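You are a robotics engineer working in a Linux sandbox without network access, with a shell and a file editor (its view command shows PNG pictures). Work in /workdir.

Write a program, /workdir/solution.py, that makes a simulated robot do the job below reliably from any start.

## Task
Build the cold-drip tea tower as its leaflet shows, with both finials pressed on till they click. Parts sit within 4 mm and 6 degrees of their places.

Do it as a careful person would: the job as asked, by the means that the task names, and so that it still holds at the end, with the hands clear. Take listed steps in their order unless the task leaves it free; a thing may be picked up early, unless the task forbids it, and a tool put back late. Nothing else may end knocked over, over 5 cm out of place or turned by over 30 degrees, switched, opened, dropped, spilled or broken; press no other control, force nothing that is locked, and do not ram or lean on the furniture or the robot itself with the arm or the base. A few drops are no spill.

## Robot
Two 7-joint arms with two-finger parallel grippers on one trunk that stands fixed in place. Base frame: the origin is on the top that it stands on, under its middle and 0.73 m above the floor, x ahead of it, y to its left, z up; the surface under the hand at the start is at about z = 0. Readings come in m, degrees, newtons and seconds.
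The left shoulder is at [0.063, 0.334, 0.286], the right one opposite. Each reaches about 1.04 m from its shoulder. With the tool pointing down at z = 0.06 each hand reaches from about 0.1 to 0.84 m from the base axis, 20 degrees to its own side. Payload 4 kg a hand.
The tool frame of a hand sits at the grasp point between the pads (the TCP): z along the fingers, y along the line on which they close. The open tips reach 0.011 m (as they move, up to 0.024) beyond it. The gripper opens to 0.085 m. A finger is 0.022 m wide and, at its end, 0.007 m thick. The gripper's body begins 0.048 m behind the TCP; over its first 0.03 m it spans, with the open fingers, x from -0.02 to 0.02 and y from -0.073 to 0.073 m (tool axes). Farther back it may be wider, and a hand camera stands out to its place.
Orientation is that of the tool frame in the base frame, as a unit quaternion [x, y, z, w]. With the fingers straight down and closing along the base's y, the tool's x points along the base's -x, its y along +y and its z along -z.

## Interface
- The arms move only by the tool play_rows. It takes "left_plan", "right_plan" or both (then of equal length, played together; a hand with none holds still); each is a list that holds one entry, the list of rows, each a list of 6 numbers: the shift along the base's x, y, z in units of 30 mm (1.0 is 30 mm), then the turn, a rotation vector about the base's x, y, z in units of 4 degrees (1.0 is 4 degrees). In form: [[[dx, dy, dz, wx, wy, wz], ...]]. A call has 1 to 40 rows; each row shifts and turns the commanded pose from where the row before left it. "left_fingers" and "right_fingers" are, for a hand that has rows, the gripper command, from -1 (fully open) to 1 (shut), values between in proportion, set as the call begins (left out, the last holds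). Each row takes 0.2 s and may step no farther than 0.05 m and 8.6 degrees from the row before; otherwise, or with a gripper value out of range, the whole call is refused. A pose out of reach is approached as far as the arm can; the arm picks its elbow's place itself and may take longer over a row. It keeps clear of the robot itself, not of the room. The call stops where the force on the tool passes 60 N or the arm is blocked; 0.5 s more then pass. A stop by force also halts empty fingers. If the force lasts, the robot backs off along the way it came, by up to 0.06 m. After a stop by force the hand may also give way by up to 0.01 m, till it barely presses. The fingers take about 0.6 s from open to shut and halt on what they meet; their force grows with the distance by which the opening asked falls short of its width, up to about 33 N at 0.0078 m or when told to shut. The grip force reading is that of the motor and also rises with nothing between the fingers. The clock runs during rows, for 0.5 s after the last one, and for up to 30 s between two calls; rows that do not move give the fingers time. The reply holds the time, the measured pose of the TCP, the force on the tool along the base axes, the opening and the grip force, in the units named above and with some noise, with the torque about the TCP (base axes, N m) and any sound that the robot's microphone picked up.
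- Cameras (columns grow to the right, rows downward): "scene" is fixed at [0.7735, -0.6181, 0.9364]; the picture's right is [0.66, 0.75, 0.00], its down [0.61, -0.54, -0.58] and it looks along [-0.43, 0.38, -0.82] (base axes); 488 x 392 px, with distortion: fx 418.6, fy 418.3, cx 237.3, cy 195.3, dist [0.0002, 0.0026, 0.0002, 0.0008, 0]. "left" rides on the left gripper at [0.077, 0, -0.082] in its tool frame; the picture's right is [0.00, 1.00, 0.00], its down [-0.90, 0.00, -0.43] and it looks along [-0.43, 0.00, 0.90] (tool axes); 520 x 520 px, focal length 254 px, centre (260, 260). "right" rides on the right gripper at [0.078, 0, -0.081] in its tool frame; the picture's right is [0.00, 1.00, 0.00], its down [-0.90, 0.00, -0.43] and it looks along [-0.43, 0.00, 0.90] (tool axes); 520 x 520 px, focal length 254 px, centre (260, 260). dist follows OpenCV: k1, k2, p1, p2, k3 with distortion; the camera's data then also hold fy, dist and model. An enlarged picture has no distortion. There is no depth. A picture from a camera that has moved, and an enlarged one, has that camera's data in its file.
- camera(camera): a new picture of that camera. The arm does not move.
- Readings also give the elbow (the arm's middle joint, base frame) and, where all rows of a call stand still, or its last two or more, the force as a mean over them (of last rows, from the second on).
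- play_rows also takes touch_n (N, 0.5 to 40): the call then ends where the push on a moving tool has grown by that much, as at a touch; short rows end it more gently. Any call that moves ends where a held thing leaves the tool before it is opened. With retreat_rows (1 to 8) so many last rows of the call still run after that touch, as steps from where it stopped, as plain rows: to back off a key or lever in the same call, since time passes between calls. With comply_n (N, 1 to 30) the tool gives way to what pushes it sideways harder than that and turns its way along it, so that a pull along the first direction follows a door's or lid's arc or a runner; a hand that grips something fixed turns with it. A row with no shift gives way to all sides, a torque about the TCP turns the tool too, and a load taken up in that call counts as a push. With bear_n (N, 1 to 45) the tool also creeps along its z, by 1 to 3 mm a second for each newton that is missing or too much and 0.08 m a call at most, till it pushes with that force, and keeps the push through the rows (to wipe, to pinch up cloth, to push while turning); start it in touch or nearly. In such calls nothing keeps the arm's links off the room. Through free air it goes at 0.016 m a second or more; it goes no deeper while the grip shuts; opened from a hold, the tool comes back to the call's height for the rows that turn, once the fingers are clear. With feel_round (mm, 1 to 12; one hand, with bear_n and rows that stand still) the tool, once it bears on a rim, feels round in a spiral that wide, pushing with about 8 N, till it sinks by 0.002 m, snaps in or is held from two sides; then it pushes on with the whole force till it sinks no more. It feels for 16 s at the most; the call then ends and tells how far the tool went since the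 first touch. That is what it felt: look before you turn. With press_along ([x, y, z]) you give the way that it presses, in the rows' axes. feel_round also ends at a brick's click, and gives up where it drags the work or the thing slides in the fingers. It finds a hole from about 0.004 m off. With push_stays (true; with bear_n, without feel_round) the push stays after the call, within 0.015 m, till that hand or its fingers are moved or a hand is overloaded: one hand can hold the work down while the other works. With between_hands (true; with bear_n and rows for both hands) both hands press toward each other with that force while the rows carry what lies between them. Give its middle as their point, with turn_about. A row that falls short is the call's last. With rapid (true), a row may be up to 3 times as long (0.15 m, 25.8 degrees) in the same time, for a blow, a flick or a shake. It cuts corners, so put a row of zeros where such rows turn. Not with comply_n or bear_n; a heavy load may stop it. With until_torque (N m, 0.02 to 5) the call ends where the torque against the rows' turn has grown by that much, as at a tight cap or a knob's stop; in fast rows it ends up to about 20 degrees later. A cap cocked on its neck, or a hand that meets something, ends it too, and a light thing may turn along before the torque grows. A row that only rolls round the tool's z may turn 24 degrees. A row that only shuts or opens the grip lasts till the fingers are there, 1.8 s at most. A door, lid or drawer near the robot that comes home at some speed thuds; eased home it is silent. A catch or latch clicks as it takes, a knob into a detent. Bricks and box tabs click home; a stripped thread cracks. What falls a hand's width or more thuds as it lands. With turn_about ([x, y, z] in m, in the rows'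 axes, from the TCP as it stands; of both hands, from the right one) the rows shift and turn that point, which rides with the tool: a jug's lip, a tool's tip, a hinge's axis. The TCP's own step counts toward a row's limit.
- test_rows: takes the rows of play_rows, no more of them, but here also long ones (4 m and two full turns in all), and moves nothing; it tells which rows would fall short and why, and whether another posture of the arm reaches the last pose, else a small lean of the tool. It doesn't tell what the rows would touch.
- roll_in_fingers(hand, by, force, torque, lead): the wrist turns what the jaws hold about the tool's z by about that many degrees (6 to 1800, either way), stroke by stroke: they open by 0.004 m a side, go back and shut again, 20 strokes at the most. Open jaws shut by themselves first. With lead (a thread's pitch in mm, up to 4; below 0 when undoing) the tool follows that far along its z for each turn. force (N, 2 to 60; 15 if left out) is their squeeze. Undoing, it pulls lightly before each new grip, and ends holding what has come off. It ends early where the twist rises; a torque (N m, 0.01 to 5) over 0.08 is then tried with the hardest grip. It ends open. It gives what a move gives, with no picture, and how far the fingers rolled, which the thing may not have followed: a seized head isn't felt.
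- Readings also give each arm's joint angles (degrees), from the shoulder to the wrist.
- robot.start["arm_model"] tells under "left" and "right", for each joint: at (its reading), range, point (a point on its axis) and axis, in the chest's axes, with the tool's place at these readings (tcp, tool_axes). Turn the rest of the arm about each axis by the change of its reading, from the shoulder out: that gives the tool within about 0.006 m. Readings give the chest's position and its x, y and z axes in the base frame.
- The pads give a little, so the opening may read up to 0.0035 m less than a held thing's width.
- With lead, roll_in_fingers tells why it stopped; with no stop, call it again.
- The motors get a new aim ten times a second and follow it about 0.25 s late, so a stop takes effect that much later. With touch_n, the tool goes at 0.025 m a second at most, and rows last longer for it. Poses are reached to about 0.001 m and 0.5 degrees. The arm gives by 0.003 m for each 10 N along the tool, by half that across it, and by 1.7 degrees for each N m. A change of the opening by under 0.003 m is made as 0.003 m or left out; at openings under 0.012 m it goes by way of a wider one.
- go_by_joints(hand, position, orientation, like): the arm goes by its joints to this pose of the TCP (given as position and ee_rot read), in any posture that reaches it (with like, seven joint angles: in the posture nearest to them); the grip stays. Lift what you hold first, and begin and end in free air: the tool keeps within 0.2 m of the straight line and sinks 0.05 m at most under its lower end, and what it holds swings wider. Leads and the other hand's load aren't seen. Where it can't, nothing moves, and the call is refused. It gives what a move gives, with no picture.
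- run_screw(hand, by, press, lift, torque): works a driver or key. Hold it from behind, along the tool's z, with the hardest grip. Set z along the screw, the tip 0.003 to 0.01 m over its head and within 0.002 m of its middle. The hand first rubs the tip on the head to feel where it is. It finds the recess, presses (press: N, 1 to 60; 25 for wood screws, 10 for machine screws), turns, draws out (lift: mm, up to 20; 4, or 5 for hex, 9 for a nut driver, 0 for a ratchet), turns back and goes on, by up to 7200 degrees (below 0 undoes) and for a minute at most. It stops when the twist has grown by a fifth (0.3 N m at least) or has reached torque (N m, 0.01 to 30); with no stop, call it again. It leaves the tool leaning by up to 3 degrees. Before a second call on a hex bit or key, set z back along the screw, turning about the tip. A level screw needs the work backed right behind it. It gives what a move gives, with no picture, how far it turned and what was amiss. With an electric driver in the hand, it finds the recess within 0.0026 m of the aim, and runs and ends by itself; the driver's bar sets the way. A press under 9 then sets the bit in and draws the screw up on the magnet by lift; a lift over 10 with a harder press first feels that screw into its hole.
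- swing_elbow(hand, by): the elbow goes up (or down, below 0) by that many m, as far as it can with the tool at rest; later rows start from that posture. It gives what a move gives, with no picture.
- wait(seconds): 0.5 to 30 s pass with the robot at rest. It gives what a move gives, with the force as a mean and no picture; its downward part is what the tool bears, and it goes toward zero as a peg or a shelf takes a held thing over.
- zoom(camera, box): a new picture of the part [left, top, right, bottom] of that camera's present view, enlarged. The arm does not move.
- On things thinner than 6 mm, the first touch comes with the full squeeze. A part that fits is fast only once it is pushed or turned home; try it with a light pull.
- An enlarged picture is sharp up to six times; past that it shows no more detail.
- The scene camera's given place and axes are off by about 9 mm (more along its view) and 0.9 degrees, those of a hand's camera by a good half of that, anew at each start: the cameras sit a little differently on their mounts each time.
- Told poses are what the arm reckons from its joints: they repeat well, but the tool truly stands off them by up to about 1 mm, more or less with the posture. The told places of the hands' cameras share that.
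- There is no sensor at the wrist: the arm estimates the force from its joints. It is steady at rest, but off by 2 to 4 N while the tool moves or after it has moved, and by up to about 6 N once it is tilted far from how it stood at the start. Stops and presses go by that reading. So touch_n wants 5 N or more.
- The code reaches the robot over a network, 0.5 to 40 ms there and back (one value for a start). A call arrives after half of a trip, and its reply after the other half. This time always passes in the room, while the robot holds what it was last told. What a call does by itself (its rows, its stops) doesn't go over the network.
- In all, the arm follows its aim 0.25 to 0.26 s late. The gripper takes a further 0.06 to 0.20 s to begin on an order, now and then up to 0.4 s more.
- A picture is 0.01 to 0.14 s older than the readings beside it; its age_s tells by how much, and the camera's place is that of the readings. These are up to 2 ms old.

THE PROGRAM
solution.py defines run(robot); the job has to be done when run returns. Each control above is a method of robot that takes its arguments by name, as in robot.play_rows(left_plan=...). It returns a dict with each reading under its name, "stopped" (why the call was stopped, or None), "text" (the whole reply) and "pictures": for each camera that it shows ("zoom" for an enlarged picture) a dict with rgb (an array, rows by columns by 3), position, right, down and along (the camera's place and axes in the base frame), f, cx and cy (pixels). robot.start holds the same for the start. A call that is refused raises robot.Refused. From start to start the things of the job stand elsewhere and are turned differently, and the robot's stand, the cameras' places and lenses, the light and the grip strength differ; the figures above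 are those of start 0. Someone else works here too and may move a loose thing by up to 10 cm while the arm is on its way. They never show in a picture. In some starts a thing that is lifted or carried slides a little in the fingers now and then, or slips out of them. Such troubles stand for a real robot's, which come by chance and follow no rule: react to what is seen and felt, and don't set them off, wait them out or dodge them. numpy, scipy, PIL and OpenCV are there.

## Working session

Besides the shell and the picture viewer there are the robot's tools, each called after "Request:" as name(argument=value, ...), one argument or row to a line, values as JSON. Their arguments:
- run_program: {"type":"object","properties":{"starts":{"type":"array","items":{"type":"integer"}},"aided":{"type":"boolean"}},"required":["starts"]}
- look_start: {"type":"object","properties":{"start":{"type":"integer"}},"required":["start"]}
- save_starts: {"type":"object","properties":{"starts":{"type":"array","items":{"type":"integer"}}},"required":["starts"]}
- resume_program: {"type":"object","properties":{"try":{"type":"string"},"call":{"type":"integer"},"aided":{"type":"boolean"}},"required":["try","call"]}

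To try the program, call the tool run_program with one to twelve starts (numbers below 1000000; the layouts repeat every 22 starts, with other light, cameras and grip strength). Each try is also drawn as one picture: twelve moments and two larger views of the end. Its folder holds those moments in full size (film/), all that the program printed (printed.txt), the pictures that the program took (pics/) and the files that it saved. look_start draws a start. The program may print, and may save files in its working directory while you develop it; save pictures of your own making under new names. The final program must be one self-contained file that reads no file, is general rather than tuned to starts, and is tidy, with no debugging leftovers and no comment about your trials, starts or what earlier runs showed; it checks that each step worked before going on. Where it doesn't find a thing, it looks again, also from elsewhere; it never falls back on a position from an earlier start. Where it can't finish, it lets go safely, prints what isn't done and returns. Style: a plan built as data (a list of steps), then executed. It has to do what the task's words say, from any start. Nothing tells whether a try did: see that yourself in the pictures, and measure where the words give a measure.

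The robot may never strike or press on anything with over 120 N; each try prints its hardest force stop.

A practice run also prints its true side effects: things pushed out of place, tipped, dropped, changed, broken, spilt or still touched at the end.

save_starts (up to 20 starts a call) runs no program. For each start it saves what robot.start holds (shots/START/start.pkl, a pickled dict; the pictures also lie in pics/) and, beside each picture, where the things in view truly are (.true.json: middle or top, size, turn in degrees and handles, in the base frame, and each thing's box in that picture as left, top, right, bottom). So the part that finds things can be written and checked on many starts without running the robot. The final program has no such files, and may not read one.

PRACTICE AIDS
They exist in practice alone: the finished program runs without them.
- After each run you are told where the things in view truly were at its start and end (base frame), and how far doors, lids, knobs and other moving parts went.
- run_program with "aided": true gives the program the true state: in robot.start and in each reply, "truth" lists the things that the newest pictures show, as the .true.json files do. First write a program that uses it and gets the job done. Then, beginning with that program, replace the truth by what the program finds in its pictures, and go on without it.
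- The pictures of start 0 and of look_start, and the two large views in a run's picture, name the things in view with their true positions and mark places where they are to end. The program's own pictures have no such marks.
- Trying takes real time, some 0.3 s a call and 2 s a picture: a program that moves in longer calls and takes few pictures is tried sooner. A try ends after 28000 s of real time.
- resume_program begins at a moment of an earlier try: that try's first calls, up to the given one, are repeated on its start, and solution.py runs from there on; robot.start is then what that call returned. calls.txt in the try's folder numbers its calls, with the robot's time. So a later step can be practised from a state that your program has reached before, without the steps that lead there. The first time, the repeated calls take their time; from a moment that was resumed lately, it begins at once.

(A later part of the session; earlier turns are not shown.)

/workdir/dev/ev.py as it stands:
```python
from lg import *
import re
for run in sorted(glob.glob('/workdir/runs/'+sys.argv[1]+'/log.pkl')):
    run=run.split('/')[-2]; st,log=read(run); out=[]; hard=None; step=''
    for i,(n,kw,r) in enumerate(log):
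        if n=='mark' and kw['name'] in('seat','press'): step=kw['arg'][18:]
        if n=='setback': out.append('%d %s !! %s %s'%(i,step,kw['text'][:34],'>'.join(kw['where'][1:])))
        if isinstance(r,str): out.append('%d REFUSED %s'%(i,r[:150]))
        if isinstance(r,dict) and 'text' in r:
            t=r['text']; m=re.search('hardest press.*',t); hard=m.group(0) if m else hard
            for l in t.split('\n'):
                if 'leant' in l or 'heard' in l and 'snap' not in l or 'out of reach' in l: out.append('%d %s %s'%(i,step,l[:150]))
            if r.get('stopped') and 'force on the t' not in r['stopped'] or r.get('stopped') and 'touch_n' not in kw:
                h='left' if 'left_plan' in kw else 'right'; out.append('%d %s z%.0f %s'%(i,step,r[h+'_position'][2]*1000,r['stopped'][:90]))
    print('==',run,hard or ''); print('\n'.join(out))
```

Request:
run_program(
  starts=[39,49,41,42,56,51],
  aided=true,
)

```text
start 39: the program ran to its end; ended at 587 s after 351 calls; force stops 0; side effects: none; picture: runs/024_start39/film.png
truly, at the start (base frame, m): tower base middle [0.333, 0.097, 0.02], turned 179.0 degrees; drip flask middle [0.315, -0.065, 0.04], turned 112.0 degrees; walnut column middle [0.651, 0.237, 0.067], turned 177.0 degrees; brass column middle [0.647, 0.167, 0.059], turned 177.0 degrees; tower shelf middle [0.604, 0.065, 0.021], turned -158.0 degrees; walnut column middle [0.576, 0.241, 0.067], turned 177.0 degrees; brass column middle [0.572, 0.171, 0.059], turned 177.0 degrees; tower shelf middle [0.637, -0.019, 0.021], turned -158.0 degrees; short brew glass middle [0.172, 0.097, 0.032], turned 113.0 degrees; leaf basket middle [0.238, 0.229, 0.024], turned -172.0 degrees; tall water glass middle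 [0.111, -0.003, 0.044], turned 67.0 degrees; tank lid middle [0.109, 0.211, 0.009], turned -100.0 degrees; drip needle middle [0.509, 0.21, 0.071], turned 177.0 degrees; tower finial middle [0.107, 0.102, 0.011], turned -120.0 degrees; tower finial middle [0.031, 0.138, 0.011], turned 167.0 degrees; leaflet middle [0.425, -0.289, 0.133], turned 171.0 degrees
truly, at the end (base frame, m): tower base middle [0.333, 0.097, 0.02], turned 179.0 degrees; drip flask middle [0.333, 0.097, 0.056], turned 111.0 degrees; walnut column middle [0.393, 0.096, 0.083], turned -139.0 degrees; brass column middle [0.394, 0.096, 0.18], turned -169.0 degrees; tower shelf middle [0.604, 0.065, 0.021], turned -158.0 degrees; walnut column middle [0.273, 0.098, 0.083], turned 131.0 degrees; brass column middle [0.598, 0.165, 0.059], turned 176.0 degrees; tower shelf middle [0.334, 0.096, 0.122], turned 179.0 degrees; short brew glass middle [0.333, 0.096, 0.145], turned -8.0 degrees; leaf basket middle [0.332, 0.097, 0.163], turned 173.0 degrees; tall water glass middle [0.111, -0.003, 0.044], turned 67.0 degrees; tank lid middle [0.109, 0.211, 0.009], turned -100.0 degrees; drip needle middle [0.509, 0.21, 0.071], turned 177.0 degrees; tower finial middle [0.107, 0.102, 0.011], turned -120.0 degrees; tower finial middle [0.031, 0.138, 0.011], turned 167.0 degrees; leaflet middle [0.425, -0.289, 0.133], turned 171.0 degrees
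panel 5: seat the brass column (second): the brass column is not where it was
panel 5: seat the brass column (second): the brass column is not where it was
panel 5: seat the brass column (second): the brass column is not where it was
panel 5: seat the brass column (second): the brass column is not where it was
panel 5: seat the brass column (second): the brass column is not where it was
panel 5: seat the brass column (second): the brass column is not where it was
panel 5: seat the brass column (second): the brass column is not where it was
panel 5: seat the brass column (second): the brass column is not where it was
panel 5: seat the brass column (second): the brass column is not where it was
panel 5: seat the brass column (second): the brass column is not where it was
Not done: panel 5: seat the brass column (second); panel 6: seat the shelf; panel 6: seat the finial (first); panel 6: press the finial (first); panel 6: seat the finial (second); panel 6: press the finial (second); panel 7: seat the water glass; panel 8: seat the lid; panel 8: seat the drip needle
t 586.6 real 770

start 49: the program ran to its end; ended at 1041 s after 539 calls; force stops 0; side effects: none; picture: runs/024_start49/film.png
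truly, at the start (base frame, m): tower base middle [0.3, 0.143, 0.02], turned 178.0 degrees; drip flask middle [0.027, 0.101, 0.04], turned -12.0 degrees; walnut column middle [0.667, 0.26, 0.067], turned 163.0 degrees; brass column middle [0.647, 0.194, 0.059], turned 163.0 degrees; tower shelf middle [0.591, 0.095, 0.021], turned 169.0 degrees; walnut column middle [0.595, 0.282, 0.067], turned 163.0 degrees; brass column middle [0.575, 0.215, 0.059], turned 163.0 degrees; tower shelf middle [0.574, 0.007, 0.021], turned 169.0 degrees; short brew glass middle [0.065, -0.127, 0.032], turned 50.0 degrees; leaf basket middle [0.172, -0.053, 0.024], turned 57.0 degrees; tall water glass middle [0.262, -0.011, 0.044], turned -169.0 degrees; tank lid middle [-0.055, 0.201, 0.009], turned 118.0 degrees; drip needle middle [0.523, 0.268, 0.071], turned 163.0 degrees; tower finial middle [0.17, 0.247, 0.011], turned 26.0 degrees; tower finial middle [0.31, 0.266, 0.011], turned -82.0 degrees; column rack middle [0.592, 0.247, 0.033], turned 163.0 degrees
truly, at the end (base frame, m): tower base middle [0.3, 0.143, 0.02], turned 178.0 degrees; drip flask middle [0.301, 0.145, 0.056], turned -14.0 degrees; walnut column middle [0.24, 0.146, 0.083], turned 87.0 degrees; brass column middle [0.36, 0.142, 0.18], turned 176.0 degrees; tower shelf middle [0.301, 0.144, 0.217], turned 178.0 degrees; walnut column middle [0.36, 0.142, 0.083], turned 146.0 degrees; brass column middle [0.24, 0.145, 0.18], turned 176.0 degrees; tower shelf middle [0.301, 0.144, 0.122], turned 178.0 degrees; short brew glass middle [0.301, 0.144, 0.145], turned 48.0 degrees; leaf basket middle [0.301, 0.144, 0.163], turned 130.0 degrees; tall water glass middle [0.301, 0.145, 0.252], turned -142.0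 degrees; tank lid middle [0.301, 0.145, 0.299], turned 11.0 degrees; drip needle middle [0.302, 0.145, 0.277], turned 176.0 degrees; tower finial middle [0.24, 0.145, 0.236], turned 55.0 degrees; tower finial middle [0.36, 0.142, 0.236], turned 165.0 degrees; leaflet middle [0.535, -0.206, 0.133], turned -170.0 degrees
panel 6: seat the finial (first): the finial is not where it was
panel 6: seat the finial (first): no clear path for the right hand
panel 6: seat the finial (first): no clear path for the right hand
panel 6: seat the finial (second): no clear path for the right hand
panel 6: seat the finial (second): no clear path for the right hand
The tower is built.
t 1040.8 real 1332

start 41: the program ran to its end; ended at 899 s after 506 calls; force stops 0; side effects: none; picture: runs/024_start41/film.png
truly, at the start (base frame, m): tower base middle [0.4, -0.061, 0.02], turned -42.0 degrees; drip flask middle [0.084, -0.113, 0.04], turned 16.0 degrees; walnut column middle [0.669, -0.273, 0.067], turned 119.0 degrees; brass column middle [0.608, -0.307, 0.059], turned 119.0 degrees; tower shelf middle [0.37, -0.281, 0.021], turned 130.0 degrees; walnut column middle [0.632, -0.208, 0.067], turned 119.0 degrees; brass column middle [0.571, -0.242, 0.059], turned 119.0 degrees; tower shelf middle [0.301, -0.339, 0.021], turned 130.0 degrees; short brew glass middle [0.194, -0.054, 0.032], turned 22.0 degrees; leaf basket middle [0.187, 0.206, 0.024], turned -105.0 degrees; tall water glass middle [0.205, -0.181, 0.044], turned 51.0 degrees; tank lid middle [0.251, 0.102, 0.009], turned -58.0 degrees; drip needle middle [0.57, -0.168, 0.071], turned 119.0 degrees; tower finial middle [0.304, -0.173, 0.011], turned 17.0 degrees; shelf rest middle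 [0.335, -0.31, 0.008], turned 130.0 degrees; column rack middle [0.605, -0.231, 0.033], turned 119.0 degrees
truly, at the end (base frame, m): tower base middle [0.4, -0.061, 0.02], turned -42.0 degrees; drip flask middle [0.4, -0.061, 0.056], turned 124.0 degrees; walnut column middle [0.445, -0.102, 0.083], turned 93.0 degrees; brass column middle [0.445, -0.101, 0.18], turned 93.0 degrees; tower shelf middle [0.4, -0.062, 0.122], turned 138.0 degrees; walnut column middle [0.355, -0.021, 0.083], turned 78.0 degrees; brass column middle [0.355, -0.021, 0.18], turned 19.0 degrees; tower shelf middle [0.4, -0.062, 0.217], turned 138.0 degrees; short brew glass middle [0.401, -0.061, 0.145], turned 26.0 degrees; leaf basket middle [0.401, -0.061, 0.163], turned -102.0 degrees; tall water glass middle [0.401, -0.062, 0.252], turned 84.0 degrees; tank lid middle [0.401, -0.062, 0.299], turned -150.0 degrees; drip needle middle [0.401, -0.062, 0.277], turned 122.0 degrees; tower finial middle [0.445, -0.101, 0.236], turned -26.0 degrees; tower finial middle [0.355, -0.021, 0.236], turned -26.0 degrees; leaflet middle [0.256, -0.573, 0.133], turned 129.0 degrees
The tower is built.
t 898.8 real 1259

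start 42: the program ran to its end; ended at 1006 s after 605 calls; force stops 0; side effects: none; picture: runs/024_start42/film.png
truly, at the start (base frame, m): tower base middle [0.312, 0.111, 0.02], turned -167.0 degrees; drip flask middle [0.406, -0.052, 0.04], turned -86.0 degrees; walnut column middle [0.7, 0.24, 0.067], turned 178.0 degrees; brass column middle [0.698, 0.17, 0.059], turned 178.0 degrees; tower shelf middle [0.587, 0.065, 0.021], turned -170.0 degrees; walnut column middle [0.625, 0.243, 0.067], turned 178.0 degrees; brass column middle [0.623, 0.173, 0.059], turned 178.0 degrees; tower shelf middle [0.603, -0.023, 0.021], turned -170.0 degrees; short brew glass middle [0.129, 0.057, 0.032], turned 0.0 degrees; leaf basket middle [0.137, 0.167, 0.024], turned 107.0 degrees; tall water glass middle [0.156, -0.043, 0.044], turned 134.0 degrees; tank lid middle [0.138, -0.167, 0.009], turned 76.0 degrees; drip needle middle [0.559, 0.21, 0.071], turned 178.0 degrees; tower finial middle [0.358, 0.233, 0.011], turned 85.0 degrees; tower finial middle [0.243, 0.279, 0.011], turned 176.0 degrees; leaflet middle [0.508, -0.257, 0.133], turned -162.0 degrees
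truly, at the end (base frame, m): tower base middle [0.312, 0.111, 0.02], turned -167.0 degrees; drip flask middle [0.312, 0.112, 0.056], turned -73.0 degrees; walnut column middle [0.37, 0.125, 0.083], turned -125.0 degrees; brass column middle [0.37, 0.125, 0.18], turned -153.0 degrees; tower shelf middle [0.311, 0.111, 0.217], turned -167.0 degrees; walnut column middle [0.253, 0.098, 0.083], turned 161.0 degrees; brass column middle [0.253, 0.097, 0.18], turned -154.0 degrees; tower shelf middle [0.312, 0.112, 0.122], turned -167.0 degrees; short brew glass middle [0.312, 0.112, 0.145], turned -62.0 degrees; leaf basket middle [0.312, 0.111, 0.163], turned 120.0 degrees; tall water glass middle [0.311, 0.111, 0.252], turned 161.0 degrees; tank lid middle [0.311, 0.112, 0.299], turned 77.0 degrees; drip needle middle [0.311, 0.112, 0.277], turned -169.0 degrees; tower finial middle [0.37, 0.125, 0.236], turned -15.0 degrees; tower finial middle [0.253, 0.097, 0.236], turned 2.0 degrees; leaflet middle [0.508, -0.257, 0.133], turned -162.0 degrees
panel 5: seat the brass column (first): the drip needle is not where it was
panel 5: seat the brass column (first): the drip needle is not where it was
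panel 5: seat the brass column (first): the drip needle is not where it was
panel 5: seat the brass column (first): the drip needle is not where it was
panel 5: seat the brass column (first): the drip needle is not where it was
panel 5: seat the brass column (first): the drip needle is not where it was
panel 5: seat the brass column (first): the drip needle is not where it was
panel 5: seat the brass column (first): the drip needle is not where it was
panel 6: seat the finial (first): the finial is not where it was
panel 6: seat the finial (first): the finial is not where it was
The tower is built.
t 1006.4 real 1315

start 56: the program ran to its end; ended at 724 s after 380 calls; force stops 0; side effects: none; picture: runs/024_start56/film.png
truly, at the start (base frame, m): tower base middle [0.342, -0.175, 0.02], turned -29.0 degrees; drip flask middle [0.392, -0.01, 0.04], turned -166.0 degrees; walnut column middle [0.642, -0.335, 0.067], turned 139.0 degrees; brass column middle [0.596, -0.388, 0.059], turned 139.0 degrees; tower shelf middle [0.477, -0.389, 0.021], turned 137.0 degrees; walnut column middle [0.586, -0.286, 0.067], turned 139.0 degrees; brass column middle [0.54, -0.339, 0.059], turned 139.0 degrees; tower shelf middle [0.416, -0.455, 0.021], turned 137.0 degrees; short brew glass middle [0.194, 0.094, 0.032], turned -150.0 degrees; leaf basket middle [0.149, 0.18, 0.024], turned 34.0 degrees; tall water glass middle [0.033, -0.217, 0.044], turned -122.0 degrees; tank lid middle [0.202, -0.06, 0.009], turned -33.0 degrees; drip needle middle [0.514, -0.269, 0.071], turned 139.0 degrees; tower finial middle [0.226, 0.027, 0.011], turned 22.0 degrees; tower finial middle [0.118, -0.158, 0.011], turned -68.0 degrees; leaflet middle [0.352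, -0.641, 0.133], turned 139.0 degrees
truly, at the end (base frame, m): tower base middle [0.342, -0.175, 0.02], turned -29.0 degrees; drip flask middle [0.343, -0.176, 0.056], turned -180.0 degrees; walnut column middle [0.289, -0.147, 0.083], turned 86.0 degrees; brass column middle [0.394, -0.204, 0.18], turned 108.0 degrees; tower shelf middle [0.342, -0.175, 0.217], turned 152.0 degrees; walnut column middle [0.394, -0.204, 0.083], turned 125.0 degrees; brass column middle [0.289, -0.147, 0.18], turned 140.0 degrees; tower shelf middle [0.342, -0.175, 0.122], turned 152.0 degrees; short brew glass middle [0.342, -0.174, 0.145], turned 151.0 degrees; leaf basket middle [0.342, -0.174, 0.163], turned 20.0 degrees; tall water glass middle [0.033, -0.217, 0.044], turned -122.0 degrees; tank lid middle [0.202, -0.06, 0.009], turned -33.0 degrees; drip needle middle [0.514, -0.269, 0.071], turned 139.0 degrees; tower finial middle [0.292, 0.033, 0.011], turned 92.0 degrees; tower finial middle [0.118, -0.158, 0.011], turned -68.0 degrees; leaflet middle [0.352, -0.641, 0.133], turned 139.0 degrees
panel 6: seat the finial (first): the finial is not where it was
panel 6: seat the finial (first): the finial is not where it was
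panel 6: seat the finial (first): the finial is not where it was
panel 6: seat the finial (first): the finial is not where it was
panel 6: seat the finial (first): the finial is not where it was
panel 6: seat the finial (first): the finial is not where it was
panel 6: seat the finial (first): the finial is not where it was
panel 6: seat the finial (first): the finial is not where it was
panel 6: seat the finial (first): the finial is not where it was
panel 6: seat the finial (first): the finial is not where it was
Not done: panel 6: seat the finial (first); panel 6: press the finial (first); panel 6: seat the finial (second); panel 6: press the finial (second); panel 7: seat the water glass; panel 8: seat the lid; panel 8: seat the drip needle
t 724.2 real 1011

start 51: the program ran to its end; ended at 766 s after 478 calls; force stops 0; side effects: none; picture: runs/024_start51/film.png
truly, at the start (base frame, m): tower base middle [0.426, -0.153, 0.02], turned 39.0 degrees; drip flask middle [0.177, -0.195, 0.04], turned -33.0 degrees; walnut column middle [0.659, -0.352, 0.067], turned 126.0 degrees; brass column middle [0.602, -0.394, 0.059], turned 126.0 degrees; tower shelf middle [0.503, -0.423, 0.021], turned 149.0 degrees; walnut column middle [0.615, -0.292, 0.067], turned 126.0 degrees; brass column middle [0.558, -0.333, 0.059], turned 126.0 degrees; tower shelf middle [0.456, -0.5, 0.021], turned 149.0 degrees; short brew glass middle [0.249, 0.097, 0.032], turned 34.0 degrees; leaf basket middle [0.222, -0.065, 0.024], turned 169.0 degrees; tall water glass middle [0.291, -0.001, 0.044], turned 6.0 degrees; tank lid middle [0.258, -0.243, 0.009], turned 45.0 degrees; drip needle middle [0.548, -0.26, 0.071], turned 126.0 degrees; tower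 finial middle [0.152, 0.109, 0.011], turned 46.0 degrees; leaflet middle [0.295, -0.594, 0.133], turned 131.0 degrees; shelf rest middle [0.479, -0.462, 0.008], turned 149.0 degrees
truly, at the end (base frame, m): tower base middle [0.426, -0.153, 0.02], turned 39.0 degrees; drip flask middle [0.426, -0.153, 0.056], turned -69.0 degrees; walnut column middle [0.473, -0.115, 0.083], turned 165.0 degrees; brass column middle [0.38, -0.191, 0.18], turned -179.0 degrees; tower shelf middle [0.426, -0.153, 0.217], turned -141.0 degrees; walnut column middle [0.379, -0.191, 0.083], turned -165.0 degrees; brass column middle [0.473, -0.115, 0.18], turned -150.0 degrees; tower shelf middle [0.426, -0.152, 0.122], turned -141.0 degrees; short brew glass middle [0.427, -0.152, 0.145], turned 14.0 degrees; leaf basket middle [0.428, -0.152, 0.163], turned 118.0 degrees; tall water glass middle [0.426, -0.153, 0.252], turned 14.0 degrees; tank lid middle [0.425, -0.153, 0.299], turned 70.0 degrees; drip needle middle [0.425, -0.153, 0.277], turned 135.0 degrees; tower finial middle [0.38, -0.191, 0.236], turned 12.0 degrees; tower finial middle [0.473, -0.115, 0.236], turned -65.0 degrees; leaflet middle [0.295, -0.594, 0.133], turned 131.0 degrees
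The tower is built.
t 765.6 real 1100
```

```bash
cd /workdir/dev; ls; ls /workdir | head -50; wc -l src/*; python ev.py '024*'
```

```text
R.pkl
a.png
b.png
ba.py
cal.py
cal0.pkl
cal2.py
cal3.py
cal4.py
cal5.py
cal6.py
cal_cache.py
dims.py
e1.py
e2.py
e3.py
e4.py
e5.py
e6.py
e7.py
e8.py
ed.py
elev.py
ev.py
fake.py
fin.pkl
fin_set.py
fits.py
fk.sh
held.pkl
held.py
held_res.pkl
held_set.py
hough.py
kin0.py
lay.pkl
layouts.py
lg.py
lib0.py
lib1.py
m2.py
mk.sh
mont.py
mont0.png
mont1.png
mounts.pkl
np1.pkl
np2.pkl
o1.txt
o2.txt
ortho.py
ortho2.py
ov.py
plan.py
rec.py
src
src_022
survey_tail.py
t1.py
t10.py
t11.py
t12.py
t13.py
t14.py
t15.py
t16.py
t17.py
t18.py
t19.py
t2.py
t20.py
t21.py
t22.py
t23.py
t24.py
t25.py
t26.py
t27.py
t28.py
t29.py
t3.py
t30.py
t31.py
t32.py
t33.py
t34.py
t4.py
t5.py
t6.py
t7.py
t8.py
t9.py
tail.py
tile.py
tr.py
truth.txt
dev
pics
runs
shots
solution.py
start0
  140 src/10_head.py
  172 src/20_parts.py
  271 src/30_arm.py
  353 src/40_bench.py
  308 src/50_view.py
  142 src/55_find.py
   69 src/60_rig.py
  479 src/70_job.py
 1934 total
== 024_start39 
540 brass column (second) z159 stopped in row 8 (left hand): the held thing left the tool; the commanded pose is now the 
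542 brass column (second) !! the brass column is not where it w fetch>pick>rise>slide>arrive>check_hold
563 brass column (second) !! the brass column is not where it w fetch>pick>sight
588 brass column (second) !! the brass column is not where it w fetch>pick>sight
608 brass column (second) !! the brass column is not where it w fetch>pick>sight
634 brass column (second) !! the brass column is not where it w fetch>pick>sight
654 brass column (second) !! the brass column is not where it w fetch>pick>sight
674 brass column (second) !! the brass column is not where it w fetch>pick>sight
699 brass column (second) !! the brass column is not where it w fetch>pick>sight
720 brass column (second) !! the brass column is not where it w fetch>pick>sight
741 brass column (second) !! the brass column is not where it w fetch>pick>sight
== 024_start41 

== 024_start42 
469 brass column (first) !! the drip needle is not where it wa fetch>pick>check_neighbours>sight
497 brass column (first) !! the drip needle is not where it wa fetch>pick>check_neighbours>sight
525 brass column (first) !! the drip needle is not where it wa fetch>pick>check_neighbours>sight
553 brass column (first) !! the drip needle is not where it wa fetch>pick>check_neighbours>sight
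581 brass column (first) !! the drip needle is not where it wa fetch>pick>check_neighbours>sight
609 brass column (first) !! the drip needle is not where it wa fetch>pick>check_neighbours>sight
636 brass column (first) !! the drip needle is not where it wa fetch>pick>check_neighbours>sight
664 brass column (first) !! the drip needle is not where it wa fetch>pick>check_neighbours>sight
898 finial (first) !! the finial is not where it was fetch>shift>pick>sight
1006 finial (first) !! the finial is not where it was fetch>pick>sight
== 024_start49 
679 finial (first) !! the finial is not where it was fetch>shift>pick>sight
735 finial (first) !! no clear path for the right hand fetch>shift>pick>slide>check_links>refuse
745 finial (first) !! no clear path for the right hand fetch>shift>pick>overlook>go>refuse
972 finial (second) !! no clear path for the right hand fetch>shift>pick>overlook>go>refuse
982 finial (second) !! no clear path for the right hand fetch>shift>pick>overlook>go>refuse
== 024_start51 

== 024_start56 
674 finial (first) !! the finial is not where it was fetch>shift>pick>sight
724 finial (first) !! the finial is not where it was fetch>shift>pick>sight
775 finial (first) !! the finial is not where it was fetch>shift>pick>sight
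859 finial (first) !! the finial is not where it was fetch>pick>sight
909 finial (first) !! the finial is not where it was fetch>shift>pick>sight
958 finial (first) !! the finial is not where it was fetch>shift>pick>sight
1007 finial (first) !! the finial is not where it was fetch>shift>pick>sight
1090 finial (first) !! the finial is not where it was fetch>pick>sight
1140 finial (first) !! the finial is not where it was fetch>shift>pick>sight
1189 finial (first) !! the finial is not where it was fetch>shift>pick>sight
```

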